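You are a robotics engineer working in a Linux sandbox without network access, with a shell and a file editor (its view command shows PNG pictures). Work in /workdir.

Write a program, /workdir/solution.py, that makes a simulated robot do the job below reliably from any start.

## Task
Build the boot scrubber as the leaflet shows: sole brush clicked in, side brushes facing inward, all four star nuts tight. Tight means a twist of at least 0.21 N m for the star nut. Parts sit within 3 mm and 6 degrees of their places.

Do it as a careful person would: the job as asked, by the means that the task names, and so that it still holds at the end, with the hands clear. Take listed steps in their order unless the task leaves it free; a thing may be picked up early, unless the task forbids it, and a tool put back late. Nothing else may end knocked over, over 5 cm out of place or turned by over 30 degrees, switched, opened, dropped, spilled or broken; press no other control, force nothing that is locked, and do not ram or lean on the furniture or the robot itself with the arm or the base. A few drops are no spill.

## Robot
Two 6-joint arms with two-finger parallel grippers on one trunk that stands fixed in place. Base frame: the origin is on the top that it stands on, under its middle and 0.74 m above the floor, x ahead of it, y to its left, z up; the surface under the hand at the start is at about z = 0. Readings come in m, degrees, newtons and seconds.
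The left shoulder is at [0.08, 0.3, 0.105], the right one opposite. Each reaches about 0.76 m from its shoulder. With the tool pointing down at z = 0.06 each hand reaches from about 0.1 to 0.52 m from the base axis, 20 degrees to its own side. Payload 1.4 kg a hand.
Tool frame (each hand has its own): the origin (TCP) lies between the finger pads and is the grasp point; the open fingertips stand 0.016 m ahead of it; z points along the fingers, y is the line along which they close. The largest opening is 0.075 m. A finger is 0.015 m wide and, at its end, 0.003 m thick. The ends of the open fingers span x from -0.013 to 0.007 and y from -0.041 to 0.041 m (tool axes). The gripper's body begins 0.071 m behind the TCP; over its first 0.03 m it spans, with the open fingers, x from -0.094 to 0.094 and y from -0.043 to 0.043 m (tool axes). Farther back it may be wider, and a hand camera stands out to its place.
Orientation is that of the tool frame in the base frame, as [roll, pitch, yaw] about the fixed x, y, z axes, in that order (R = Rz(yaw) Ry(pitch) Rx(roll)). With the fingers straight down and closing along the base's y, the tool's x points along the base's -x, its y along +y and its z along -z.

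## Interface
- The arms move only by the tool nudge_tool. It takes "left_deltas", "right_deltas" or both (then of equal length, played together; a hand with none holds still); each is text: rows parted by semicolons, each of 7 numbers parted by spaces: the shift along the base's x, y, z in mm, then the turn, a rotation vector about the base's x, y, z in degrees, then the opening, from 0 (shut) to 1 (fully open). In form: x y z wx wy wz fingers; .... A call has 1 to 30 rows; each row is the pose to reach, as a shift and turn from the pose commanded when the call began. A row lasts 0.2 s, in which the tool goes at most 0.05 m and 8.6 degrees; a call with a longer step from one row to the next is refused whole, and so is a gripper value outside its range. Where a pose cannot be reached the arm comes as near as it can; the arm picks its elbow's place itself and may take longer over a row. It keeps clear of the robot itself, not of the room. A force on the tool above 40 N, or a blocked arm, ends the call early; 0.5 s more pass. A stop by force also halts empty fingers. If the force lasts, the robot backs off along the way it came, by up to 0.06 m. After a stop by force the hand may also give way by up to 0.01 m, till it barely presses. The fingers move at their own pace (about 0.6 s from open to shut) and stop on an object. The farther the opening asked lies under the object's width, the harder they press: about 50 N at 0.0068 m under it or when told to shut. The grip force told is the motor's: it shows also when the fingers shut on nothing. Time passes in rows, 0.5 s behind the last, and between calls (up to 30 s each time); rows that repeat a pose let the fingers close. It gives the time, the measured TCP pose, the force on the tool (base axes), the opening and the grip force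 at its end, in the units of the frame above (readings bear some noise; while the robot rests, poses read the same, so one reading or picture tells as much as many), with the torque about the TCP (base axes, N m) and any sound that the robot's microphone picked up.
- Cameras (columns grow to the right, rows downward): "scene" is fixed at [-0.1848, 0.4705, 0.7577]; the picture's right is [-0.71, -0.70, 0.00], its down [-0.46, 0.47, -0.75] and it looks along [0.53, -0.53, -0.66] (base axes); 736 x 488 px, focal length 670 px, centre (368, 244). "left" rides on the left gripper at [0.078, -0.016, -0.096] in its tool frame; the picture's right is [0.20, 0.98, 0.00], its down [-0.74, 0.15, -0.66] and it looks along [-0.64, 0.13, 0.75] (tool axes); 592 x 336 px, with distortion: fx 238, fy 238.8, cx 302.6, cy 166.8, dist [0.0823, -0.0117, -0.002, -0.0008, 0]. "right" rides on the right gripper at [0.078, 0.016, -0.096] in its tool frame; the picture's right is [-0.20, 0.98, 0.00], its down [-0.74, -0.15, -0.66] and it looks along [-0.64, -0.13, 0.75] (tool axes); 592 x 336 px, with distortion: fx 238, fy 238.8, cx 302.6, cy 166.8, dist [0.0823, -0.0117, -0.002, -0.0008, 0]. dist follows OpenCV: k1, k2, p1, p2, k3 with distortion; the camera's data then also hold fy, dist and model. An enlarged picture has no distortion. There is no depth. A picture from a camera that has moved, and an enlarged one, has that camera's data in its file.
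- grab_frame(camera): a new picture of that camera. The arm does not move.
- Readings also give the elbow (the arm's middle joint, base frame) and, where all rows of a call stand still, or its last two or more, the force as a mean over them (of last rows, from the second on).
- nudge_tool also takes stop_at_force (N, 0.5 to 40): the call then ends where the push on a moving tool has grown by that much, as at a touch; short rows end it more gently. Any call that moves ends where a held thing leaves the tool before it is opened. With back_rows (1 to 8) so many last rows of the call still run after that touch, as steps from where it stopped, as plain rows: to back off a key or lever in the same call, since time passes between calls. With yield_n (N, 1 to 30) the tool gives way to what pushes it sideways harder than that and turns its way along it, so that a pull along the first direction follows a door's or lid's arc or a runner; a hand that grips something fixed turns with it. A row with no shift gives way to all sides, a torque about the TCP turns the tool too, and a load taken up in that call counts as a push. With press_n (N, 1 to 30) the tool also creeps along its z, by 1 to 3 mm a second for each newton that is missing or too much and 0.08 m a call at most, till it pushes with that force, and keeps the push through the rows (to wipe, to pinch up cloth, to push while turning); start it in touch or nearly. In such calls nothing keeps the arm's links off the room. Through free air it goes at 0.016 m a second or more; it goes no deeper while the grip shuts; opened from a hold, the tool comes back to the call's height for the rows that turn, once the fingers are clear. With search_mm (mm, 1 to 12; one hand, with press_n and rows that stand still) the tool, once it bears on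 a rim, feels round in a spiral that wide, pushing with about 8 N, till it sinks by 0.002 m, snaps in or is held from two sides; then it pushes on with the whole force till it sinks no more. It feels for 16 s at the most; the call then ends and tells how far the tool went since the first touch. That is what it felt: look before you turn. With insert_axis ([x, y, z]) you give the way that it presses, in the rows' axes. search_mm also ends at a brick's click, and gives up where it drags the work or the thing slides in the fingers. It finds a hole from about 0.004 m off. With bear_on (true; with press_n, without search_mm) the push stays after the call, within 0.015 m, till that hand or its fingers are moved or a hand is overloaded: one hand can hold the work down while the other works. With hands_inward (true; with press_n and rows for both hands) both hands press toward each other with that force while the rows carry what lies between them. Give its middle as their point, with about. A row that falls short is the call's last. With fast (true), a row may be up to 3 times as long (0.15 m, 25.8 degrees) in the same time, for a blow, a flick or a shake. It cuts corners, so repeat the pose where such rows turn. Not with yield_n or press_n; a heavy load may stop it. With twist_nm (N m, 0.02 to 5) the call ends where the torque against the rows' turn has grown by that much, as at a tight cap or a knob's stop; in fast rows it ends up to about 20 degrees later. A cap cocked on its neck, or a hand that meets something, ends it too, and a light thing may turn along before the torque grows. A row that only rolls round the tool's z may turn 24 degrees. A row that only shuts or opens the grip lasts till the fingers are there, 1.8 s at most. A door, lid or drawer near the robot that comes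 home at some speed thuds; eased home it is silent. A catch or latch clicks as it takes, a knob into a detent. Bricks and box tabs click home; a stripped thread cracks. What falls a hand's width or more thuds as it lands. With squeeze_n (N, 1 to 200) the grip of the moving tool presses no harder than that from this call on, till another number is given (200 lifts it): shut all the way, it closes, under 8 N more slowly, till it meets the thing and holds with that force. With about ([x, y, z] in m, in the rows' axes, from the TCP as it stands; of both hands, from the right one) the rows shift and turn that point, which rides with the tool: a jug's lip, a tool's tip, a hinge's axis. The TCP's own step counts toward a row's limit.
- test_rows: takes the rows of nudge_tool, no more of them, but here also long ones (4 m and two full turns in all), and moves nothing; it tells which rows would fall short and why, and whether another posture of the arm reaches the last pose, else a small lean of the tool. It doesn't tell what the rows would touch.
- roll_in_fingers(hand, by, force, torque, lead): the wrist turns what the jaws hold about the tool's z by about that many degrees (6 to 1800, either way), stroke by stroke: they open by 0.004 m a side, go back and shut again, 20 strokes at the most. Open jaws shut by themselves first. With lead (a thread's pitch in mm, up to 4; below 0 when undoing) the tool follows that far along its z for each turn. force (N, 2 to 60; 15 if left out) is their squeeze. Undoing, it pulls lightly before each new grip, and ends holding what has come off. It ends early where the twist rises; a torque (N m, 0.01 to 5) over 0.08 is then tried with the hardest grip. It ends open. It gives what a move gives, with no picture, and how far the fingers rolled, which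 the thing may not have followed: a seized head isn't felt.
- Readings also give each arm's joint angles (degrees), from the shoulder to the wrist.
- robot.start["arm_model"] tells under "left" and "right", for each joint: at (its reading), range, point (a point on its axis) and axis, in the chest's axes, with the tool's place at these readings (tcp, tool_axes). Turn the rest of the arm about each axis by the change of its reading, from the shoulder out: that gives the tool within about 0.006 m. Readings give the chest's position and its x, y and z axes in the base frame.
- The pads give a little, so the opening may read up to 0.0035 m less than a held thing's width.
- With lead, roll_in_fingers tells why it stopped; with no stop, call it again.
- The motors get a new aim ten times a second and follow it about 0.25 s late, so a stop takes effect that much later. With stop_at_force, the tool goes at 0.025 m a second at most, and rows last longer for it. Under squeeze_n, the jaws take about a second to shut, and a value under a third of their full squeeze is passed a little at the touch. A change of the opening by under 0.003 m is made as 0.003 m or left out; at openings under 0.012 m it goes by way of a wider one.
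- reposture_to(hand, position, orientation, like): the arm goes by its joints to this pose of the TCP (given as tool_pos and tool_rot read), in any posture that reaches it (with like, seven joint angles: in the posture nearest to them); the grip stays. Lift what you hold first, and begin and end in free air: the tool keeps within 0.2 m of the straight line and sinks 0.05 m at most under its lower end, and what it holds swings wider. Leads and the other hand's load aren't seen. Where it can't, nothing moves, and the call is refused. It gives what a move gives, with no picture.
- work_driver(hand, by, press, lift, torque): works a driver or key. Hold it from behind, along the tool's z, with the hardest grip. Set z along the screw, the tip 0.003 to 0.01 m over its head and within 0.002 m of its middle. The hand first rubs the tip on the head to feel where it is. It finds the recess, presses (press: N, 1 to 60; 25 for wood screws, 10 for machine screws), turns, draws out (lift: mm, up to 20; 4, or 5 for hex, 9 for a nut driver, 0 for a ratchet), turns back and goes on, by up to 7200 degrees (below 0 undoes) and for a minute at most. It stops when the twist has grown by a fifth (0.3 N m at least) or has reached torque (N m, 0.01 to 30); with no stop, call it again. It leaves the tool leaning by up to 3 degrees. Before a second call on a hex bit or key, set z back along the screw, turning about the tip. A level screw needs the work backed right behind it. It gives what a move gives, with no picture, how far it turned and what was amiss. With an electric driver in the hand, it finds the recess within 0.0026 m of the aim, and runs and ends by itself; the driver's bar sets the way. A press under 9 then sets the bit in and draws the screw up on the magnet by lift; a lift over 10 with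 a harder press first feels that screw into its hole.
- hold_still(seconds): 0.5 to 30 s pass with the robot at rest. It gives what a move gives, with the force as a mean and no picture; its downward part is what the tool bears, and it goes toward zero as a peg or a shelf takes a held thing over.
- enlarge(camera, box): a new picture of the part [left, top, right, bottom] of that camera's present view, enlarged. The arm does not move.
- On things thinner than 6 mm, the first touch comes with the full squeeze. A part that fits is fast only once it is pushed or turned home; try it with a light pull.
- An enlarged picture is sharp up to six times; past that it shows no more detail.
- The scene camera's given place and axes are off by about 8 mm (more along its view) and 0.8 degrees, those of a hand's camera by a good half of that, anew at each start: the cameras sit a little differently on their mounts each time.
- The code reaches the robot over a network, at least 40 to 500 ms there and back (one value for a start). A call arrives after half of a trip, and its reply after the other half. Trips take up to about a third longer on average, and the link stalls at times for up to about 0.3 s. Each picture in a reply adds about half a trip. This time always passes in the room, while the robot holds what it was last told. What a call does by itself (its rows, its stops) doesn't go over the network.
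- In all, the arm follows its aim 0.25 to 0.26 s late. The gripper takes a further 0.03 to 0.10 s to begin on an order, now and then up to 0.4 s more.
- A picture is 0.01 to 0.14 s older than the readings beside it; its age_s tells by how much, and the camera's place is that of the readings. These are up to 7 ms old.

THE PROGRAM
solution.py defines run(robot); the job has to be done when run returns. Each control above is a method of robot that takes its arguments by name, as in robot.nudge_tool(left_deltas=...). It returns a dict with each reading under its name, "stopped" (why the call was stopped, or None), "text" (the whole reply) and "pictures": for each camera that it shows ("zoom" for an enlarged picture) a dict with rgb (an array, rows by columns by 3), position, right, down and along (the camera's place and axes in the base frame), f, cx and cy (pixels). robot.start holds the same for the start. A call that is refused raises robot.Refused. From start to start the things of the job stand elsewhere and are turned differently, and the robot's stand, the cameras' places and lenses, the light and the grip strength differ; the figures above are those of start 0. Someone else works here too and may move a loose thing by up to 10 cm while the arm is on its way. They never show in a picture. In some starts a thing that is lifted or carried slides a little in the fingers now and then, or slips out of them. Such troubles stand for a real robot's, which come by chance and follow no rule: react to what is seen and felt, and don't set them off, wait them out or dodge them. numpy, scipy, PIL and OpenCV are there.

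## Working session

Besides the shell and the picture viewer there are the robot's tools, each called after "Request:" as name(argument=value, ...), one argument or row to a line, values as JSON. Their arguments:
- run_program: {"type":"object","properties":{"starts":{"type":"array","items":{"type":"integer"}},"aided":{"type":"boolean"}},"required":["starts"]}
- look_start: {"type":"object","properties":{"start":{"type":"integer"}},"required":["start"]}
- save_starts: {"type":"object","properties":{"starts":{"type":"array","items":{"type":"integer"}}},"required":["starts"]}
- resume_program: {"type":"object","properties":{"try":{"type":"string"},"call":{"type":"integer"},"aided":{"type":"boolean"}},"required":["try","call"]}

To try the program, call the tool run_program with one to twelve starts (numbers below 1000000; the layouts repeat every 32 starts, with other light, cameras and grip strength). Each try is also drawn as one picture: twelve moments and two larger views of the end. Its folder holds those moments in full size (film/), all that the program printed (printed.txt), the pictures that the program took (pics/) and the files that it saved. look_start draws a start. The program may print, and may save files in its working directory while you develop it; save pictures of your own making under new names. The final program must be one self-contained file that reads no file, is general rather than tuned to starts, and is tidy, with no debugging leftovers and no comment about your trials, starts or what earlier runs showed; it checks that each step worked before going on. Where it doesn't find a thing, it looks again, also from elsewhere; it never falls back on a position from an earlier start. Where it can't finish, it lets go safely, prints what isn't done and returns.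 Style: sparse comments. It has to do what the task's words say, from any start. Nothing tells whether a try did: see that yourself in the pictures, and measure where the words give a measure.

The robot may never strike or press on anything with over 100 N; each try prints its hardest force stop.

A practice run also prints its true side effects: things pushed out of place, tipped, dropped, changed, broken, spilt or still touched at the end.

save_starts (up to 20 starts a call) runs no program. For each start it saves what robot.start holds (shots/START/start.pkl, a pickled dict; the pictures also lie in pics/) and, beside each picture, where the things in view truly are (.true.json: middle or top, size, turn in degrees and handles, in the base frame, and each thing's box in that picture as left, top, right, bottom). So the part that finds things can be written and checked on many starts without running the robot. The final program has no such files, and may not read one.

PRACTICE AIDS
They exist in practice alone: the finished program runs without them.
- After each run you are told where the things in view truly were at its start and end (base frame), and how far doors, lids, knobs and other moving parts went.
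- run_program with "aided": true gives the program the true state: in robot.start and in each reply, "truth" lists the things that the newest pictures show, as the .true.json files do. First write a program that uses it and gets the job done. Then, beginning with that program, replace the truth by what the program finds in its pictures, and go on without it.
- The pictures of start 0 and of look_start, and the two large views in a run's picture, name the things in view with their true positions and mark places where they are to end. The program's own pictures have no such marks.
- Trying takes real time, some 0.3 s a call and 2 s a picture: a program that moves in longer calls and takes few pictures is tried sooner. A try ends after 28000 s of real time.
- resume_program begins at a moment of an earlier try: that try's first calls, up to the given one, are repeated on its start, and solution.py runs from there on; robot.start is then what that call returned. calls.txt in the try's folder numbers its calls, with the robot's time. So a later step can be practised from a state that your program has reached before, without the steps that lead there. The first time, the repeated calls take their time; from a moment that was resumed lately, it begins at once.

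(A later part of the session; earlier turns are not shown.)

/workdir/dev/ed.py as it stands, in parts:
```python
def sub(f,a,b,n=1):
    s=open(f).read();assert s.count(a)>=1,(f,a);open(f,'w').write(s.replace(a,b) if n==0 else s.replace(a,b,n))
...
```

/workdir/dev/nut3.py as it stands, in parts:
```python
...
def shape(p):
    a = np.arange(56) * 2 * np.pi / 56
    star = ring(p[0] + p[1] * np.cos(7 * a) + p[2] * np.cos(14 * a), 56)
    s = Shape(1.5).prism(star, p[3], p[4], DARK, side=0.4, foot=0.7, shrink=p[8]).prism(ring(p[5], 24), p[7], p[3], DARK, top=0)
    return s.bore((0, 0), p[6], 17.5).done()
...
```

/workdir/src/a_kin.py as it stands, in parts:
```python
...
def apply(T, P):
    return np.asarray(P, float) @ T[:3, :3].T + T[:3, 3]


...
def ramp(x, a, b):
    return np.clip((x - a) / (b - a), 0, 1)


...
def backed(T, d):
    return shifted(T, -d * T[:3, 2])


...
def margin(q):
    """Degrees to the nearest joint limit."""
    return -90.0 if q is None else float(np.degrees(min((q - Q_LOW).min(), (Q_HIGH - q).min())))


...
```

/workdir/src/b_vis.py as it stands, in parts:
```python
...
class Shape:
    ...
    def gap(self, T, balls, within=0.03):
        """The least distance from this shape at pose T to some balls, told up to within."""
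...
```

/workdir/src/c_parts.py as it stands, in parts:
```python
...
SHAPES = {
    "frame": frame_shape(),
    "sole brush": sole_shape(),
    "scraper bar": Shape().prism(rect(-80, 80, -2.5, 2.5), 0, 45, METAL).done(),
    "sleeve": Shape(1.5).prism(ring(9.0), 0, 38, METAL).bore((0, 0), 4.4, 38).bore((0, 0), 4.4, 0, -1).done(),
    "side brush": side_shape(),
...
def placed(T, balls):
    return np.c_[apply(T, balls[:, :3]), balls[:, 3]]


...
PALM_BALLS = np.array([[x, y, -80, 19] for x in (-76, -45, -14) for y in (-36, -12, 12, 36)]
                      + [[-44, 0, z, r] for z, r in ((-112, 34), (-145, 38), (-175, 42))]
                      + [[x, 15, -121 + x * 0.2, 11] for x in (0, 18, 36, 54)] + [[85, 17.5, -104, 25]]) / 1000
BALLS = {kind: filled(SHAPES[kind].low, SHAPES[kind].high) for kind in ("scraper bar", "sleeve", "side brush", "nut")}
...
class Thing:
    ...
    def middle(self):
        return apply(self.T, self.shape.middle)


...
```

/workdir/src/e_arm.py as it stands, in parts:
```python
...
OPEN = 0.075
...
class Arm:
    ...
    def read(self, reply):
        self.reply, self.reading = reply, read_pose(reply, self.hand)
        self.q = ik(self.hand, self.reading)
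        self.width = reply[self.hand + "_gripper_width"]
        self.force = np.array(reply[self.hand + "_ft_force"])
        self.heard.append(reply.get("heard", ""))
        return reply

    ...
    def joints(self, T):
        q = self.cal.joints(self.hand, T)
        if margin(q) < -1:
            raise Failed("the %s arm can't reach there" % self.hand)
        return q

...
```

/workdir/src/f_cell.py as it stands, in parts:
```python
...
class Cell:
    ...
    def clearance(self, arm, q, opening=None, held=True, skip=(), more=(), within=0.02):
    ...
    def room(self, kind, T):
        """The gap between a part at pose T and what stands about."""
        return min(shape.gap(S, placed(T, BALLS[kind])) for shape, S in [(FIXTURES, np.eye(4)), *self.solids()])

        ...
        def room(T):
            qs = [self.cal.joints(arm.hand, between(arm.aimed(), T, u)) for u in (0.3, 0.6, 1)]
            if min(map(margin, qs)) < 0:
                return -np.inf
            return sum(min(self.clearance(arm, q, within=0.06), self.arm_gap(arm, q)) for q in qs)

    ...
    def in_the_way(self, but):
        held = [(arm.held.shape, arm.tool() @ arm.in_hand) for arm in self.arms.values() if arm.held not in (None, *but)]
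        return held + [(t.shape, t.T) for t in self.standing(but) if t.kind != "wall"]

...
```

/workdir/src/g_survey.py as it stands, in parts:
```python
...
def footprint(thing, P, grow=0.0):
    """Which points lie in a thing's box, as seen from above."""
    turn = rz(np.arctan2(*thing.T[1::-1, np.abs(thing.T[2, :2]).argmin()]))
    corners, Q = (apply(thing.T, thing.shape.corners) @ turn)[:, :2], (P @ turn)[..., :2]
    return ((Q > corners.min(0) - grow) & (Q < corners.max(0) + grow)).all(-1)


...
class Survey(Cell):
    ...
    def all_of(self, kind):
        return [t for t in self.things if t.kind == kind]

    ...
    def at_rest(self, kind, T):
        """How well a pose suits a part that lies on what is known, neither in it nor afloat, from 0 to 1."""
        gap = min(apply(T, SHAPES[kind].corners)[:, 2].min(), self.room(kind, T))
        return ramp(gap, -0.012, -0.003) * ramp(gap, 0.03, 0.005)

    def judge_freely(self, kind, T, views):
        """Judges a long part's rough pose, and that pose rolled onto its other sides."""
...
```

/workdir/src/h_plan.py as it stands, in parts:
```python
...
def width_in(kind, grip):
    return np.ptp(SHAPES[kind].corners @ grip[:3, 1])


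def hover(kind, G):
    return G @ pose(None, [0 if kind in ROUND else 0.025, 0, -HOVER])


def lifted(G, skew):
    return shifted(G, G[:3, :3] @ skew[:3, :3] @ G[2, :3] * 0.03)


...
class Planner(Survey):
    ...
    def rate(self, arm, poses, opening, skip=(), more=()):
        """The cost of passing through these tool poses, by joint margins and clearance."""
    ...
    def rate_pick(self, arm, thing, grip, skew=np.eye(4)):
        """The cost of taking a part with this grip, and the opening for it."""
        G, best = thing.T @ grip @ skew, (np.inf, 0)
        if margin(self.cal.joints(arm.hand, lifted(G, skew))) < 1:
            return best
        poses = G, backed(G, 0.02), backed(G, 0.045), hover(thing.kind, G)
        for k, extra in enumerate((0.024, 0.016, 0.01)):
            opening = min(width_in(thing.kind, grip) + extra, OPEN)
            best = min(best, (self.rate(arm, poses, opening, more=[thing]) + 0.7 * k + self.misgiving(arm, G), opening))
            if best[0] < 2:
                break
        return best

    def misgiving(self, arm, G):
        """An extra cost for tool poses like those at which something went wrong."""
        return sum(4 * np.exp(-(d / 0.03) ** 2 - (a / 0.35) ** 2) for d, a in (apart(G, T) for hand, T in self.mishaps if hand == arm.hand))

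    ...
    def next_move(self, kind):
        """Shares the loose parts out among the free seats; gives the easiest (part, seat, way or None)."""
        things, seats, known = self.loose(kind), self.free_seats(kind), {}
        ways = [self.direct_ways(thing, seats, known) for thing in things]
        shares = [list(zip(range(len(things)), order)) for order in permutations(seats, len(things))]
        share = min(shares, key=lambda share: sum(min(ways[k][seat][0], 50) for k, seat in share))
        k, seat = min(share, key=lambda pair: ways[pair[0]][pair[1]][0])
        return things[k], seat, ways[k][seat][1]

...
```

```bash
cd /workdir && cat dev/hooks.py dev/y7.py dev/lib.py dev/sum.sh dev/ed.py dev/state.sh; ls dev runs | head -150
```

```text
# ======== dev only
import pickle, time, os, builtins
np.set_printoptions(precision=2,suppress=True,linewidth=200)
_out=open('out.txt','w');_t=[0];_c=[0];_k=[0];os.makedirs('o',exist_ok=True)
def print(*a,**k): builtins.print('%d|%d'%(_c[0],_t[0]),*a,file=_out,flush=True)
class Logged:
    def __init__(s,r): s.r=r;s.start=r.start;s.Refused=r.Refused;s.truth=r.start.get('truth');s.last=r.start
    def __getattr__(s,name):
        def f(**k):
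            r=getattr(s.r,name)(**k);_c[0]+=1;_t[0]=r.get('time_s',_t[0]);s.last=r
            if 'truth' in r: s.truth=r['truth']
            for a in r:
                if 'reach' in a or 'sound' in a or 'hear' in a or 'twist' in a: print('   !',a,r[a])
            if r.get('stopped'): print('   ! stopped',r['stopped'])
            return r
        return f
def v6(T): x=untwist(T);return np.r_[x[:3]*1000,x[3:]/DEG]
def overlay(view,items,tag):
    sc=1.5;im=cv2.resize(view.rgb[:,:,::-1],None,fx=sc,fy=sc,interpolation=cv2.INTER_CUBIC)
    for shape,T,hides in items:
        e=edge_profiles(view,shape,T,3,hides)
        for u in ([] if e is None else e['uv']):
            u=np.round((u+.5)*sc-.5).astype(int);im[u[1],u[0]]=(0,0,255);im[u[1],u[0]+1]=(0,255,255)
    _k[0]+=1;name='o/%03d_%s.jpg'%(_c[0],tag.replace(' ',''));cv2.imwrite(name,im,[1,88])
def wrapm(cls,name,after):
    f=getattr(cls,name)
    def g(s,*a,**k):
        t=time.process_time();r=f(s,*a,**k);after(s,r,time.process_time()-t,*a,**k);return r
    setattr(cls,name,g)
_fits=[]
wrapm(Fit,'__init__',lambda s,r,dt,*a,**k:_fits.append(s) or (len(_fits)>50 and _fits.pop(0)))
def _sf(s,r,dt,view,*a,**k):
    f=_fits[-1];print(' frame',view.name,'sup %.2f'%f.support,f.count,'x',np.r_[f.x[:3]*1000,f.x[3:]/DEG],'sd',np.sqrt(np.diag(f.cov))[:3]*1000,'' if r is not None else 'REJECTED')
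    sh,hi=s.outline(s.frame);overlay(view,[(sh,r if r is not None else f.T,hi)],'frame')
wrapm(Cell,'sight_frame',_sf)
_views=[]
wrapm(Cell,'look',lambda s,r,dt,*a,**k:setattr(r,'call',_c[0]) or _views.append(r) or (len(_views)>5 and _views.pop(0)))
def _st(s,f,dt,view,thing,*a,**k):
    print(' thing',thing.kind,'sup %.2f'%f.support,f.count,'x',np.r_[f.x[:3]*1000,f.x[3:]/DEG]);overlay(view,[(thing.shape,f.T,s.in_the_way([thing]))],thing.kind)
    if thing.seat is not None: print('   seat',thing.seat,'off',(apply(f.T,thing.shape.middle)-thing.middle())@s.frame.T[:3,:3]*1000)
wrapm(Job,'sight_thing',_st)
def _sh(s,f,dt,arm):
    print(' held sup %.2f'%f.support,f.count,'views',len(arm.shots),'x',np.r_[f.x[:3]*1000,f.x[3:]/DEG],'cpu %.1f'%dt);overlay(_views[-1],[(arm.held.shape,f.T,())],'held')
wrapm(Job,'sight_held',_sh)
def show(arm,tag=''):
    print(' ',tag,arm.hand,'at',arm.tool()[:3,3]*1000,'err',(arm.tool()[:3,3]-arm.aimed()[:3,3])*1000,'dq',(arm.q-arm.aim)/DEG,'F',arm.force,'M',arm.reply[arm.hand+'_ft_torque'],'w %.1f'%(arm.width*1000))
wrapm(Survey,'find_frame',lambda s,r,dt,v:print('find_frame',v.name,r,[round(f.support,2) for f in _fits[-4:]]))
wrapm(Survey,'cover',lambda s,r,dt,*a:print('cover cpu %.1f'%dt))
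for _n in('settle','glide','grip','push','wiggle'): wrapm(Arm,_n,lambda s,r,dt,*a,_n=_n,**k:show(s,_n+(' %g'%a[1] if _n=='push' else '')))
def _lean(G): return np.arccos(-G[2,2].clip(-1,1))/DEG*(1 if G[2,0]<0 else -1)
def _way(t,w): return w and '%s cost %.1f lean %.0f skew %.0f open %.0f'%(w.arm.hand,w.cost,_lean(t.T@w.turn@w.grip),np.linalg.norm(rotvec(w.skew[:3,:3]))/DEG,w.opening*1000)
wrapm(Job,'next_move',lambda s,r,dt,k:print('PLAN',k,r[0].middle()*1000,'tilt %.0f'%(np.arccos(r[0].T[2,2].clip(-1,1))/DEG),'seat',r[1],_way(r[0],r[2]),'cpu %.1f'%dt))
wrapm(Job,'plan_detour',lambda s,r,dt,t,*a:print('DETOUR',t.kind,_way(t,r[0]),r[1] is not None and r[1][:3,3]*1000,'cpu %.1f'%dt))
wrapm(Job,'plan_handover',lambda s,r,dt,g,t,*a:print('HANDOVER',t.kind,g.hand,r[1] and (np.round(r[0]/DEG),fk(g.hand,r[0])[:3,3],'cost %.1f'%r[1].cost,r[1].grip[:3,3]*1000),'cpu %.1f'%dt))
wrapm(Job,'strays',lambda s,r,dt,k:print('STRAYS',k,' '.join('%.2f(%.0f,%.0f,%.0f)'%(v,*apply(T,SHAPES[k].middle)*1000) for v,T in sorted(r,key=lambda f:-f[0])[:4]),'cpu %.1f'%dt))
wrapm(Job,'find_leaflet',lambda s,r,dt,a:print('LEAFLET',r,len(s.all_of('leaflet')),'cpu %.1f'%dt))
wrapm(Job,'plan_strokes',lambda s,r,dt,k:print('STROKES',k,r[0] and (r[0].hand,len(r[1]),round(_lean(r[1][0]))),'cpu %.1f'%dt))
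wrapm(Job,'misfit',lambda s,r,dt,v,t,F:print('MISFIT',t.kind,'%.1f'%(r*1000)))
wrapm(Arm,'screw',lambda s,r,dt,*a:show(s,'SCREW %.0f %s lag %.1f'%(r[0]/DEG,r[1],yaw_of(s.tool()@inv(s.aimed()))/DEG)))
def before(cls,name,fn):
    f=getattr(cls,name)
    def g(s,*a,**k): fn(s,*a,**k);return f(s,*a,**k)
    setattr(cls,name,g)
before(Job,'adopt',lambda s,kind,found,need:print('ADOPT',kind,need,' '.join('%.2f(%.0f,%.0f,@%.0f)'%(v,*apply(T,SHAPES[kind].middle)[:2]*1000,np.arccos(T[2,2].clip(-1,1))/DEG) for v,T in sorted(found,key=lambda f:-f[0])[:COUNT[kind]+2])))
_why=[]
class Enough(Exception): pass
def _tr(s,why):
    print('TROUBLE',why);_why.append(str(why))
    if _why.count(str(why))>4 or len(_why)>globals().get("_why_limit",12): dump(s);raise Enough
before(Job,'recover',_tr)
before(Job,'get_clear',lambda s,arm,*a:print('  get_clear',arm.hand,len(a)))
wrapm(Job,'examine',lambda s,r,dt,k,T:print('EXAMINE',k,'%.2f'%r[0],apply(r[1],SHAPES[k].middle)*1000,'tilt %.0f'%(np.arccos(r[1][2,2].clip(-1,1))/DEG),'cpu %.1f'%dt))
for _n in('fetch','deliver','tighten','press_home','hand_over','recheck','set_aside'): before(Job,_n,lambda s,*a,_n=_n:(print('STEP',_n,'cpu %.0f'%time.process_time()),dump(s)))
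before(Job,'survey_again',lambda s,*a:(print('STEP survey_again',a),dump(s)))
wrapm(Job,'survey_again',lambda s,r,dt,*a:dump(s))
wrapm(Cell,'route',lambda s,r,dt,*a:(r is None or dt>1) and print('  route',r and len(r),'cpu %.1f'%dt))
wrapm(Cell,'calibrate',lambda s,r,dt,arm,*a:print('cal',arm.hand,s.cal.errors(arm.hand)*np.r_[[57.3]*6,[1000]*6,[57.3]*7],'frame',s.cal.x[:3]*[1000,1000,57.3],'cpu %.1f'%dt))
NAMES={'scrubber frame':'frame','spacer sleeve':'sleeve','star nut':'nut','slotted stand':'stand','long peg board':'board'}
def from_truth(job):
    job.robot.grab_frame(camera='scene');job.things=[]
    for t in job.robot.truth:
        kind=NAMES.get(t['name'],t['name']);T=pose(rz(t['yaw']*DEG),[*t['centre'][:2],t['foot_top_z'][0]])
        if kind=='frame': job.frame.T=T;job.cal.loosen(0,T)
        elif kind=='leaflet': job.things+=[Thing(kind,T@mm(0,-96.5,0)),Thing('wall',T@mm(0,100,0))]
        elif kind in SHAPES: job.things.append(Thing(kind,T))
def tell(job,name):
    job.robot.grab_frame(camera='scene');tr=job.robot.truth
    f=[t for t in tr if t['name']=='scrubber frame'][0];F=pose(rz(job.cal.x[2]),[*f['centre'][:2],0])
    print('TRUTH frame',f['centre'],f['yaw'],[(apply(inv(F),t['centre'])*1000,t['yaw']-f['yaw'],t['tilt'],t['foot_top_z']) for t in tr if NAMES.get(t['name'],t['name'])==name and np.linalg.norm(apply(inv(F),t['centre'])[:2])<.16])
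wrapm(Cell,'sight_fingers',lambda s,f,dt,arm:print('fingers',arm.hand,'sup %.2f'%f.support,v6(f.T)))
ARMKEYS='aim sent opening in_hand grasped span'.split()
def dump(job):
    d=dict(cal=job.cal.__dict__,frame=job.frame.T,things=[{k:v for k,v in t.__dict__.items() if k!='shape'} for t in job.things],gains=job.gains,views=[dict(call=v.call,name=v.name,q=v.q,arms=v.arms) for v in job.views],leash=job.leash,snap=job.snapped(),mishaps=job.mishaps,last=job.last_seen,
      arms={h:dict({k:getattr(a,k,None) for k in ARMKEYS},held=a.held and job.things.index(a.held)) for h,a in job.arms.items()})
    pickle.dump(d,open('state_%d.pkl'%_c[0],'wb'))
def restore(robot,blob):
    import base64,zlib
    d=pickle.loads(zlib.decompress(base64.b64decode(blob)))
    start=dict(robot.hold_still(seconds=.5));start['pictures']={c:robot.grab_frame(camera=c)['pictures'][c] for c in('scene','left','right')}
    robot.start=start;job=Job(robot);job.cal.__dict__.update(d['cal']);job.frame.T=d['frame'];job.gains=d['gains'];job.leash=d.get('leash',9);job.heard.append('snap'*d['snap']);job.mishaps=d['mishaps'];job.last_seen=d.get('last',{})
    for t in d['things']: job.things.append(Thing(t['kind'],t['T']));job.things[-1].__dict__.update(t);job.things[-1].tight=t.get('tight',t['checked'])
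    for h,a in job.arms.items(): a.__dict__.update(d['arms'][h]);a.held=None if a.held is None else job.things[a.held];a.shots=[]
    return job
_run=run
def run(robot):
    import traceback
    robot=Logged(robot)
    try:
        if 'BLOB' in globals():
            job=restore(robot,BLOB)
            if 'resumed' in globals(): resumed(job)
            else: job.survey=lambda:None;job.build();job.leave();print('END',job.undone())
        elif 'work' in globals(): work(Job(robot))
        else: _run(robot)
    except Exception: print('CRASH',traceback.format_exc())
    import resource;print('CPU %.0f s, %.0f MB'%(time.process_time(),resource.getrusage(resource.RUSAGE_SELF).ru_maxrss/1024))

# dev only: lets each kind of part fall once, to practise the recovery
_dropped=set();DROP=ORDER
def fumble(job,arm):
    kind=arm.held.kind;_dropped.add(kind);rng=np.random.default_rng(int(abs(job.frame.T[0,3])*1e3)//20+len(_dropped));mode=rng.integers(3) if kind in LONG else rng.integers(2)*2
    T0=arm.tool()@arm.in_hand;mid=apply(T0,arm.held.shape.middle)
    for _ in range(3000):
        u=rng.uniform(0,1) if mode<2 else rng.uniform(.5,1);p=mid*(1-u)+job.frame.middle()*u;p[:2]+=rng.normal(0,.04,2);p[2]=rng.uniform(.07,.11) if mode<2 else rng.uniform(.1,.19)
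        ax=T0[:3,:3]@unit(longest(kind));R=rz(rng.normal(0,.5))@rot(ax*(rng.choice([-1,1])*rng.uniform(55,75)*DEG if mode<2 else 0))@T0[:3,:3]
        q=job.cal.joints(arm.hand,pose(R,p-R@arm.held.shape.middle)@inv(arm.in_hand))
        if margin(q)>3 and job.clearance(arm,q,OPEN)>.012 and job.route(arm,q,.012) is not None: break
    else: return print('FUMBLE none')
    job.acting=arm,job.cal.tool(arm.hand,q);job.travel(arm,q,.012);print('FUMBLE',kind,'mode',mode,p*1000)
    arm.grip(OPEN);job.robot.hold_still(seconds=1);arm.grip(0);arm.glide(shifted(arm.aimed(),UP*.002))
_deliver=Job.deliver
def deliver(job,arm):
    if arm.held.kind in DROP and arm.held.kind not in _dropped: fumble(job,arm)
    return _deliver(job,arm)
Job.deliver=deliver
_why_limit=30
import json,glob,pickle,os,sys,time
for _f in sorted(glob.glob('/workdir/src/*.py')): exec(compile(open(_f).read(),_f,'exec'))
np.set_printoptions(precision=2,suppress=True,linewidth=200)
def v6(T): x=untwist(T);return np.r_[x[:3]*1000,x[3:]/DEG]
def loadpic(f):
    p=json.load(open(f[:-4]+'.json'));p['rgb']=cv2.imread(f)[:,:,::-1].copy();return p
def start_of(n): return pickle.load(open(f'/workdir/shots/{n}/start.pkl','rb'))
def truth_of(n): return json.load(open(f'/workdir/shots/{n%32}/pics/000_scene.true.json'))['things']
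def draw(view,items,scale=1.5,im=None,colour=(0,0,255)):
    if im is None: im=cv2.resize(view.rgb[:,:,::-1],None,fx=scale,fy=scale,interpolation=cv2.INTER_CUBIC)
    for shape,T,*h in items:
        e=edge_profiles(view,shape,T,3,h[0] if h else ())
        for u in ([] if e is None else e['uv']):
            u=np.round((u+.5)*scale-.5).astype(int);im[u[1]:u[1]+2,u[0]:u[0]+2]=colour
    return im
def save(name,ims,cols):
    ims=list(ims);h=max(x.shape[0] for x in ims);w=max(x.shape[1] for x in ims)
    ims=[np.pad(x,((0,h-x.shape[0]),(0,w-x.shape[1]),(0,0))) for x in ims]
    while len(ims)%cols: ims.append(np.zeros_like(ims[0]))
    cv2.imwrite(f'/workdir/dev/v/{name}.png',np.vstack([np.hstack(ims[i:i+cols]) for i in range(0,len(ims),cols)]))
def pics_by_call(run):
    calls=[l.split() for l in open(f'/workdir/runs/{run}/calls.txt')]
    calls=[int(c[0]) for c in calls if len(c)>3 and c[3] in('grab_frame','enlarge')]
    files=[f for f in sorted(glob.glob(f'/workdir/runs/{run}/pics/*.png'),key=lambda f:int(os.path.basename(f).split('_')[0])) if not os.path.basename(f).startswith('000')]
    assert len(calls)==len(files),(len(calls),len(files));return dict(zip(calls,files))
def gains_of(run): return {h:grey_balance(loadpic(f'/workdir/runs/{run}/pics/000_{h}.png')['rgb']) for h in('left','right','scene')}
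def label(im,t): cv2.putText(im,t,(4,16),0,.55,(0,0,0),3);cv2.putText(im,t,(4,16),0,.55,(0,255,255),1);return im
NAMES={'scrubber frame':'frame','spacer sleeve':'sleeve','star nut':'nut','slotted stand':'stand','long peg board':'board'}
def upgrade(c):
    if len(c['x'])==43:
        c=dict(c);keep=np.r_[0:26,28:45];x=np.zeros(47);x[keep]=c['x'];cov=np.eye(47)*1e-6;cov[np.ix_(keep,keep)]=c['cov'];c.update(x=x,mean=x.copy(),cov=cov,prior=np.linalg.inv(cov),sightings=[])
    return c
def load_job(run,which=-1):
    f=sorted(glob.glob(f'/workdir/runs/{run}/state_*.pkl'),key=lambda f:int(f.split('_')[-1][:-4]))[which] if which<1 else f'/workdir/runs/{run}/state_{which}.pkl'
    d=pickle.load(open(f,'rb'));n=int(run.split('start')[1])
    class R:
        start=start_of(n%32);Refused=KeyError
    R.start['pictures']={h:loadpic(f'/workdir/runs/{run}/pics/000_{h}.png') for h in('left','right','scene')}
    job=Job(R);job.cal.__dict__.update(upgrade(d['cal']));job.frame.T=d['frame'];job.n=n;job.leash=d['leash'];job.pics=pics_by_call(run)
    for t in d['things']: job.things.append(Thing(t['kind'],t['T']));job.things[-1].__dict__.update(t);job.things[-1].tight=t.get('tight',t.get('checked'))
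    for h,a in job.arms.items(): a.__dict__.update(d['arms'][h]);a.held=None if a.held is None else job.things[a.held];a.q=a.aim
    for v in d['views']:
        view=View(loadpic(job.pics[v['call']]),job.gains[v['name']]);view.__dict__.update(v);job.place_view(view);job.expose(view);job.views.append(view)
    return job
def true_things(job):
    tr=truth_of(job.n);f=[t for t in tr if t['name']=='scrubber frame'][0];d=job.frame.T[:2,3]-f['centre'][:2];out=[]
    for t in tr:
        k=NAMES.get(t['name'],t['name']);T=pose(rz(t['yaw']*DEG),[*(t['centre'][:2]+d),t['foot_top_z'][0]])
        out.append(Thing(k,T@mm(0,-96.5,0) if k=='leaflet' else T));out[-1].tilt=t['tilt'];out[-1].centre=np.r_[t['centre'][:2]+d,t['centre'][2]]
    return out
RUNS21=[os.path.basename(r) for r in sorted(glob.glob('/workdir/runs/021_*'))]
def recal(job,verbose=False):
    fresh=Calibration(job.robot.start);fresh.mount=job.cal.mount;fresh.x[:3]=job.cal.x[:3]
    for k in(18,37): fresh.cov[k:k+6,k:k+6]=np.diag(np.r_[0.0002, 0.0002, 0.0006, [0.08 * DEG] * 3] ** 2)
    fresh.settle();job.cal.__dict__.update(fresh.__dict__);job.frame.T=job.cal.place();res=[]
    for v in sorted(job.views,key=lambda v:v.name!='scene'):
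        job.place_view(v)
        if sightliness(v,apply(job.frame.T,[[x,y,.016] for x in(-.1,0,.1) for y in(-.1,0,.1)])).astype(bool).sum()>5: res.append(v.name[0]+'-+'[job.sight_frame(v) is not None])
    for v in job.views: job.place_view(v)
    if verbose: print(' '.join(res))
def cached(run):
    job=load_job(run);f=f'/tmp/cal_{run}.pkl'
    if not os.path.exists(f): recal(job,True);pickle.dump(job.cal.__dict__,open(f,'wb'))
    job.cal.__dict__.update(pickle.load(open(f,'rb')));job.frame.T=job.cal.place()
    for v in job.views: job.place_view(v)
    return job

def tied(run):
    job=cached(run);job.things=[Thing(*t) for t in pickle.load(open(f'/tmp/big_{run}.pkl','rb'))];f=f'/tmp/tie_{run}.pkl'
    if not os.path.exists(f):
        t=time.time();job.tie_views();print('tie %.1fs'%(time.time()-t));pickle.dump((job.cal.__dict__,[t.T for t in job.things]),open(f,'wb'))
    d,Ts=pickle.load(open(f,'rb'));job.cal.__dict__.update(d);job.frame.T=job.cal.place()
    for t,T in zip(job.things,Ts): t.T=T
    for v in job.views: job.place_view(v)
    return job
#!/bin/bash
# dev/sum.sh NNN [pattern]
for r in /workdir/runs/$1_*; do echo "== $(basename $r)"; grep -E "${2:-TROUBLE|DETOUR|REJECTED|CRASH|Stopped|Not done|built|END|CPU|heard (thud|pop)|left the tool|Error}" $r/out.txt | cut -c1-${3:-150}; done
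def sub(f,a,b,n=1):
    s=open(f).read();assert s.count(a)>=1,(f,a);open(f,'w').write(s.replace(a,b) if n==0 else s.replace(a,b,n))
def cut(f,a,b,new):
    s=open(f).read();i=s.index(a);j=s.index(b,i+1) if b else len(s);open(f,'w').write(s[:i]+new+s[j:])
K,V,P,C,A,CELL,S,H,J=['/workdir/src/'+n+'.py' for n in 'a_kin b_vis c_parts d_cal e_arm f_cell g_survey h_plan i_job'.split()]
HOOKS='/workdir/dev/hooks.py'
Z='/workdir/src/fz_tumbled.py'
#!/bin/bash
# dev/state.sh run call -> dev/blob.py
python3 -c "import zlib,base64;print('BLOB=%r'%base64.b64encode(zlib.compress(open('/workdir/runs/$1/state_$2.pkl','rb').read())))" > /workdir/dev/blob.py
dev:
af.py
blob.py
cal.pkl
cl.py
col.py
cr.py
dims.py
dl.py
ds.py
ed.py
ev.py
ev2.py
ext.py
fing.py
fr.py
guard.py
guard2.py
guard3.py
held.py
ho.py
hooks.py
kin0.py
layouts.py
lib.py
ly.py
m1.py
mont.py
nut1.py
nut2.py
nut3.py
oddness.txt
offline.py
old_h_job.py
p_kin.py
p_models.py
p_probe.py
p_vis.py
pl.py
pl2.py
reg.py
reg2.py
rum.py
rum2.py
so.py
state.sh
sum.sh
t1.py
t10.py
t11.py
t12.py
t13.py
t2.py
t3.py
t4.py
t5.py
t6.py
t7.py
t8.py
t9.py
tools.py
top.py
v
x1.py
x2.py
x3.py
x4.py
x5.py
x6.py
y1.py
y2.py
y3.py
y4.py
y5.py
y6.py
y7.py

runs:
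002_start1
004_start0
005_start0
006_start0
007_start13
007_start16
007_start18
007_start21
008_start10
008_start13
008_start21
008_start3
009_start10
009_start3
010_start3
011_start2
012_start5
013_start10
013_start2
014_start1
014_start10
014_start2
015_start1
015_start14
015_start8
016_start1
016_start10
016_start14
016_start2
017_start14
017_start2
017_start5
017_start8
018_start14
019_start14
020_start5
021_start0
021_start11
021_start15
021_start19
021_start20
021_start22
021_start3
021_start30
021_start31
021_start4
021_start6
021_start7
022_start14
022_start3
022_start31
022_start6
023_start1
023_start32
023_start39
023_start40
023_start44
023_start51
023_start54
023_start55
024_start40
025_start64
025_start71
025_start72
025_start75
025_start79
025_start80
025_start87
025_start91
025_start93
025_start94
026_start103
```

```bash
cd /workdir && cp -r src /tmp/src_026 && python3 - <<'EOF'
exec(open('/workdir/dev/ed.py').read())
sub(H,'''        if margin(self.cal.joints(arm.hand, lifted(G, skew))) < 1:
            return best
        poses = G, backed(G, 0.02), backed(G, 0.045), hover(thing.kind, G)
        for k, extra in enumerate((0.024, 0.016, 0.01)):
            opening = min(width_in(thing.kind, grip) + extra, OPEN)
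            best = min(best, (self.rate(arm, poses, opening, more=[thing]) + 0.7 * k + self.misgiving(arm, G), opening))
            if best[0] < 2:
                break
        return best
''','''        if margin(self.cal.joints(arm.hand, lifted(G, skew))) < 1:
            return best
        poses, width = (G, backed(G, 0.02), backed(G, 0.045), hover(thing.kind, G)), width_in(thing.kind, grip)
        for k, extra in enumerate((0.024, 0.016, 0.01)):
            opening = min(width + extra, OPEN)
            best = min(best, (self.rate(arm, poses, opening, more=[thing]) + 0.7 * k + self.misgiving(arm, G), opening))
            if best[0] < 2:
                break
        pinches = best[0] < np.inf and self.clearance(arm, arm.joints(G), width, False, [thing], within=0.002) < -0.001
        return (np.inf, 0) if pinches else best
''')
sub(P,'''                      + [[-44, 0, z, r]''','''                      + [[x, y, -80, 19] for x in (-60, -30) for y in (-24, 0, 24)]
                      + [[-44, 0, z, r]''')
sub(S,'''        gap = min(apply(T, SHAPES[kind].corners)[:, 2].min(), self.room(kind, T))
        return ramp(gap, -0.012, -0.003) * ramp(gap, 0.03, 0.005)
''','''        gap = min(apply(T, SHAPES[kind].corners)[:, 2].min(), self.room(kind, T))
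        printed = any(t.shape.gap(t.T, placed(T, BALLS[kind])) < 0.008 for t in self.all_of("leaflet"))
        return ramp(gap, -0.012, -0.003) * ramp(gap, 0.03, 0.005) * (not printed)
''')
sub(H,'''        k, seat = min(share, key=lambda pair: ways[pair[0]][pair[1]][0])
''','''        in_the_way = [footprint(self.frame, thing.middle(), 0.02) for thing in things]
        k, seat = min(share, key=lambda pair: (not in_the_way[pair[0]], ways[pair[0]][pair[1]][0]))
''')
EOF
grep -n "LEAFLET\|STRAYS\|EXAMINE\|ADOPT scraper" runs/026_start109/out.txt runs/026_start112/out.txt | cut -c1-200 | head -70
```

```text
runs/026_start109/out.txt:16:47|71 LEAFLET True 1 cpu 0.7
runs/026_start109/out.txt:31:81|137 STRAYS side brush 0.01(274,-67,32) 0.01(290,-68,39) 0.00(295,-69,31) 0.00(265,-67,28) cpu 9.8
runs/026_start109/out.txt:32:90|168 EXAMINE side brush 0.72 [178.61 446.51  23.42] tilt 0 cpu 1.6
runs/026_start109/out.txt:35:90|168 ADOPT scraper bar 0.55 0.77(492,359,@0)
runs/026_start109/out.txt:38:101|215 EXAMINE nut 0.66 [495.53 -47.08  17.89] tilt 1 cpu 4.7
runs/026_start109/out.txt:63:148|303 STRAYS sole brush 0.47(275,181,37) 0.30(277,190,37) 0.29(277,190,37) 0.28(277,190,36) cpu 8.9
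runs/026_start109/out.txt:64:157|328 EXAMINE sole brush 0.42 [277.53 183.27  30.13] tilt 1 cpu 8.5
runs/026_start109/out.txt:66:166|351 EXAMINE sole brush 0.65 [275.72 191.59  35.53] tilt 12 cpu 0.8
runs/026_start109/out.txt:136:257|513 ADOPT scraper bar 1 0.34(491,365,@0)
runs/026_start109/out.txt:137:257|513 STRAYS scraper bar 0.77(588,205,20) 0.76(585,219,22) 0.70(584,200,24) 0.10(591,215,14) cpu 5.1
runs/026_start109/out.txt:138:266|531 EXAMINE scraper bar 0.45 [587.17 223.44  20.17] tilt 45 cpu 4.7
runs/026_start109/out.txt:139:266|531 ADOPT scraper bar 0.4 0.45(587,223,@45)
runs/026_start109/out.txt:141:275|553 EXAMINE sleeve 0.74 [320.04 273.76  19.21] tilt 0 cpu 1.0
runs/026_start109/out.txt:143:284|566 EXAMINE sleeve 0.28 [520.65  90.71  15.76] tilt 89 cpu 1.3
runs/026_start109/out.txt:145:293|579 EXAMINE sleeve 0.20 [ 579.65 -589.16    9.2 ] tilt 84 cpu 1.0
runs/026_start109/out.txt:154:323|633 ADOPT scraper bar 1 0.39(497,372,@0)
runs/026_start109/out.txt:155:323|633 STRAYS scraper bar 0.54(468,239,-2) 0.44(460,208,1) 0.17(590,224,15) 0.00(598,115,14) cpu 5.1
runs/026_start109/out.txt:156:332|655 EXAMINE scraper bar 0.71 [460.26 208.89  -1.03] tilt 87 cpu 0.9
runs/026_start109/out.txt:157:332|655 ADOPT scraper bar 0.4 0.71(460,209,@87)
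runs/026_start109/out.txt:159:341|677 EXAMINE sleeve 0.77 [538.21 214.3    7.15] tilt 91 cpu 1.0
runs/026_start109/out.txt:318:537|1074 EXAMINE sleeve 0.17 [517.09  91.84  17.66] tilt 95 cpu 1.3
runs/026_start109/out.txt:320:546|1087 EXAMINE sleeve 0.29 [ 515.88 -142.15   23.19] tilt 91 cpu 1.3
runs/026_start109/out.txt:323:557|1111 EXAMINE sleeve 0.26 [ 408.11 -120.86    6.92] tilt 92 cpu 1.5
runs/026_start109/out.txt:430:699|1383 EXAMINE sleeve 0.13 [508.36  50.73  10.29] tilt 94 cpu 1.3
runs/026_start109/out.txt:432:708|1395 EXAMINE sleeve 0.22 [ 501.47 -200.94   18.21] tilt 96 cpu 1.1
runs/026_start109/out.txt:434:717|1408 EXAMINE sleeve 0.41 [ 501.41 -249.95   16.  ] tilt 95 cpu 1.1
runs/026_start109/out.txt:448:769|1507 EXAMINE sleeve 0.25 [ 516.45 -148.4    16.44] tilt 88 cpu 1.5
runs/026_start109/out.txt:450:778|1522 EXAMINE sleeve 0.23 [518.65  50.29  12.73] tilt 90 cpu 1.3
runs/026_start109/out.txt:452:787|1537 EXAMINE sleeve 0.23 [ 520.29 -196.13   17.7 ] tilt 89 cpu 1.3
runs/026_start109/out.txt:461:834|1620 EXAMINE sleeve 0.16 [508.79  49.06   9.49] tilt 77 cpu 1.3
runs/026_start109/out.txt:463:843|1631 EXAMINE sleeve 0.19 [ 513.64 -198.47   20.05] tilt 90 cpu 1.1
runs/026_start109/out.txt:465:852|1643 EXAMINE sleeve 0.22 [ 515.98 -108.79   18.25] tilt 90 cpu 1.2
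runs/026_start109/out.txt:474:900|1735 EXAMINE sleeve 0.21 [517.01  51.02  19.85] tilt 88 cpu 1.4
runs/026_start109/out.txt:476:909|1747 EXAMINE sleeve 0.25 [ 521.18 -107.95   16.2 ] tilt 92 cpu 1.2
runs/026_start109/out.txt:478:919|1764 EXAMINE sleeve 0.35 [ 615.24 -574.34    5.9 ] tilt 84 cpu 1.2
runs/026_start109/out.txt:487:966|1843 EXAMINE sleeve 0.31 [340.13 168.27  27.08] tilt 89 cpu 1.1
runs/026_start109/out.txt:501:983|1879 EXAMINE sleeve 0.28 [ 512.01 -145.96   18.39] tilt 85 cpu 1.6
runs/026_start109/out.txt:506:995|1909 EXAMINE sleeve 0.40 [ 493.27 -238.68    9.9 ] tilt 91 cpu 1.7
runs/026_start112/out.txt:16:44|61 LEAFLET True 1 cpu 0.6
runs/026_start112/out.txt:31:79|142 STRAYS side brush 0.56(163,142,33) 0.36(161,129,38) 0.27(161,120,48) 0.26(155,124,29) cpu 9.4
runs/026_start112/out.txt:40:97|213 EXAMINE side brush 0.91 [163.23 154.89  21.64] tilt 0 cpu 3.7
runs/026_start112/out.txt:43:97|213 ADOPT scraper bar 0.55 0.79(520,175,@0)
runs/026_start112/out.txt:70:144|322 STRAYS sole brush 0.84(326,209,24) 0.84(326,209,24) 0.63(323,211,30) 0.28(293,207,39) cpu 9.0
runs/026_start112/out.txt:71:154|352 EXAMINE sole brush 0.77 [326.1  209.6   24.04] tilt 2 cpu 0.9
runs/026_start112/out.txt:141:247|536 ADOPT scraper bar 1 0.37(514,176,@0)
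runs/026_start112/out.txt:142:247|536 STRAYS scraper bar 0.81(584,-95,17) 0.79(409,113,7) 0.75(582,-83,17) 0.57(551,-86,26) cpu 5.1
runs/026_start112/out.txt:144:257|566 EXAMINE scraper bar 0.80 [580.9  -89.69  20.23] tilt 43 cpu 5.6
runs/026_start112/out.txt:145:257|566 ADOPT scraper bar 0.4 0.80(581,-90,@43)
runs/026_start112/out.txt:148:267|599 EXAMINE sleeve 0.77 [378.77 137.2   18.81] tilt 0 cpu 1.6
runs/026_start112/out.txt:169:306|681 ADOPT scraper bar 1 0.41(519,178,@0)
runs/026_start112/out.txt:170:306|681 STRAYS scraper bar 0.00(599,-83,11) 0.00(603,-136,15) 0.00(599,-76,10) 0.00(596,-83,16) cpu 5.2
runs/026_start112/out.txt:171:315|701 EXAMINE scraper bar 0.31 [510.1  158.72  15.3 ] tilt 115 cpu 4.8
runs/026_start112/out.txt:172:315|701 ADOPT scraper bar 0.4 0.31(510,159,@115)
runs/026_start112/out.txt:177:349|763 ADOPT scraper bar 1 0.30(523,182,@0)
runs/026_start112/out.txt:178:349|763 STRAYS scraper bar 0.73(410,115,5) 0.72(410,115,5) 0.59(438,130,7) 0.57(392,102,14) cpu 17.4
runs/026_start112/out.txt:179:358|797 EXAMINE scraper bar 0.69 [410.55 114.4    4.79] tilt 95 cpu 1.0
runs/026_start112/out.txt:180:358|797 ADOPT scraper bar 0.4 0.69(411,114,@95)
runs/026_start112/out.txt:259:454|983 EXAMINE sleeve 0.84 [356.47 -94.53  34.7 ] tilt 0 cpu 1.2
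runs/026_start112/out.txt:402:613|1288 STRAYS side brush 0.63(196,-55,55) 0.62(199,-59,40) 0.61(198,-58,46) 0.14(201,-65,35) cpu 10.3
runs/026_start112/out.txt:409:627|1330 EXAMINE side brush 0.74 [198.76 -57.53  43.52] tilt 100 cpu 10.3
```

```bash
cd /workdir && cat dev/offline.py dev/reg2.py; sed -n '/^14[0-9]|/,/^160|/p' runs/026_start107/out.txt | cut -c1-220
```

```text
exec(open('/workdir/dev/lib.py').read())
def true_job(n):
    class R: start=start_of(n);Refused=KeyError
    job=Job(R);job.leash=1;job.n=n
    for t in truth_of(n):
        k=NAMES.get(t['name'],t['name']);T=pose(rz(t['yaw']*DEG),[*t['centre'][:2],t['foot_top_z'][0]])
        if t['tilt']>5: T=resting(k,rz(t['yaw']*DEG)@ry(t['tilt']*DEG),T[:3,3])
        if k=='frame': job.cal.loosen(0,T);job.place_frame()
        elif k=='leaflet': job.things+=[Thing(k,T@mm(0,-96.5,0)),Thing('wall',T@mm(0,100,0))]
        elif k in SHAPES: job.things.append(Thing(k,T))
    for arm in job.arms.values(): arm.aim=arm.q=job.rest(arm)
    return job
def lean(G): return np.arccos(-G[2,2].clip(-1,1))/DEG*(1 if G[2,0]<0 else -1)
if __name__=='__main__' and sys.argv[0].endswith('offline.py'):
  for n in map(int,sys.argv[1:]):
    job=true_job(n);s='';t0=time.process_time()
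    for kind in ORDER:
        s+=' |'+kind[:2]
        while job.loose(kind):
            thing,seat,way=job.next_move(kind);odd='~'*int(thing.T[2,2]<.95)
            if way is None:
                ways=job.ways_to_pick(thing);t=time.process_time();way,st=job.plan_detour(thing,seat,ways)
                if way is None: s+=' %sNONE(%d ways,%.2f,%.2f)'%(odd,len(ways),*thing.middle()[:2]);thing.seat=seat;thing.place=SEATS[kind][seat];job.place_frame();continue
                s+=' %sDET%s%.0fs>'%(odd,way.arm.hand[0],time.process_time()-t);thing.T=st;c,way=job.direct_ways(thing,[seat],{})[seat]
                if way is None: s+='LOST';thing.seat=seat;thing.place=SEATS[kind][seat];job.place_frame();continue
            c,place,lift=job.best_place(way.arm,thing,way.grip,seat)
            s+=' %s%s%.0f'%(odd,way.arm.hand[0],c+way.cost)+('(sk%.0f)'%(np.linalg.norm(rotvec(way.skew[:3,:3]))/DEG))*(not np.allclose(way.skew,np.eye(4)));thing.seat=seat;thing.place=place;job.place_frame()
    s+=' | '+' '.join('%s%d'%(a.hand[0],len(r)*7.5) if a else 'NONE' for a,r in (job.plan_strokes(k) for k in range(4)))
    print(n,'%.0fs'%(time.process_time()-t0),s,flush=True)
exec(open('/workdir/dev/lib.py').read())
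for run in sys.argv[1:]:
    try: job=load_job(run,0)
    except Exception as e: print(run,'no state');continue
    known=[t for t in job.things if t.kind in ROUND];old=job.all_of('leaflet');t0=time.process_time()
    job.things=[t for t in job.things if t.kind not in ROUND+('leaflet','wall')]
    r=job.find_leaflet(False);s='%s leaflet %s %s'%(run,r,r and old and np.round(v6(inv(old[0].T)@job.all_of('leaflet')[0].T)[[0,1,5]]))
    for kind in('nut','sleeve'):
        found=job.candidates(kind);job.adopt(kind,found,PLAIN[kind]);lying=job.lying_sleeves() if kind=='sleeve' and job.missing(kind) else [];s+=' | '+kind
        d=lambda T,t:np.linalg.norm((apply(T,t.shape.middle)-t.middle())[:2])
        for t in known:
            if t.kind==kind: s+=' %.2f%s'%(max([0]+[v for v,T in found+lying if d(T,t)<.012]),'~'*int(abs(t.T[2,2])<.95))
        s+=' false %.2f'%max([0]+[v for v,T in found+lying if min(d(T,t) for t in known)>.02])
    print(s,'%.0fs'%(time.process_time()-t0),flush=True)
144|340    ! right hand out of reach, approached as far as the arm can row 14 (row 14: the arm would meet the other arm; short by 0.012 m and 1.0 degrees)
144|340   get_clear right 0
145|342   glide right at [ 382.31 -233.68  228.37] err [-0.03  1.74 -0.1 ] dq [ 0.1   0.22 -0.08  0.24  0.45  0.51] F [-1.9  0.9 -1.1] M [0.0, -0.04, 0.0] w 13.9
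146|344    ! right hand out of reach, approached as far as the arm can row 4 (row 4: the arm would meet the other arm; short by 0.007 m and 3.0 degrees)
146|344   get_clear right 0
147|346   glide right at [ 375.44 -232.52  264.21] err [-3.92  1.1   3.83] dq [-0.04 -1.13  0.54 -0.16  0.44 -0.54] F [-0.3  0.5 -1.3] M [-0.03, 0.0, -0.01] w 13.9
153|358 EXAMINE sole brush 0.78 [ 294.04 -114.45   44.76] tilt 4 cpu 1.3
153|358 ADOPT sole brush 0.41999999999999993 0.78(294,-114,@4)
153|358 STEP fetch cpu 70
153|358 PLAN sole brush [ 294.04 -114.45   44.76] tilt 4 seat 0 right cost 4.7 lean 33 skew 1 open 75 cpu 1.4
156|372   get_clear right 0
157|374   glide right at [ 320.88 -159.55  112.36] err [ -0.54  -5.38 -13.35] dq [-0.25  1.77  0.88 -0.06 -1.33 -0.92] F [-0.9 -0.1 -0.4] M [0.03, -0.03, 0.01] w 13.9
157|374 TROUBLE the right arm didn't get there
158|375   grip right at [ 320.88 -159.55  112.46] err [ -0.54  -5.38 -13.25] dq [-0.25  1.77  0.86 -0.04 -1.33 -0.92] F [-1.2  0.5 -0.5] M [0.02, 0.02, 0.0] w 13.9
159|377   grip right at [ 320.98 -159.65  112.44] err [ -0.45  -5.47 -13.28] dq [-0.27  1.67  0.96 -0.22 -1.32 -0.59] F [-0.6 -0.2  0.6] M [0.07, -0.03, 0.0] w 28.1
160|377  frame scene sup 0.72 852 x [ 0.02 -0.    0.02 -0.01 -0.    0.01] sd [0.12 0.18 0.4 ] 
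```

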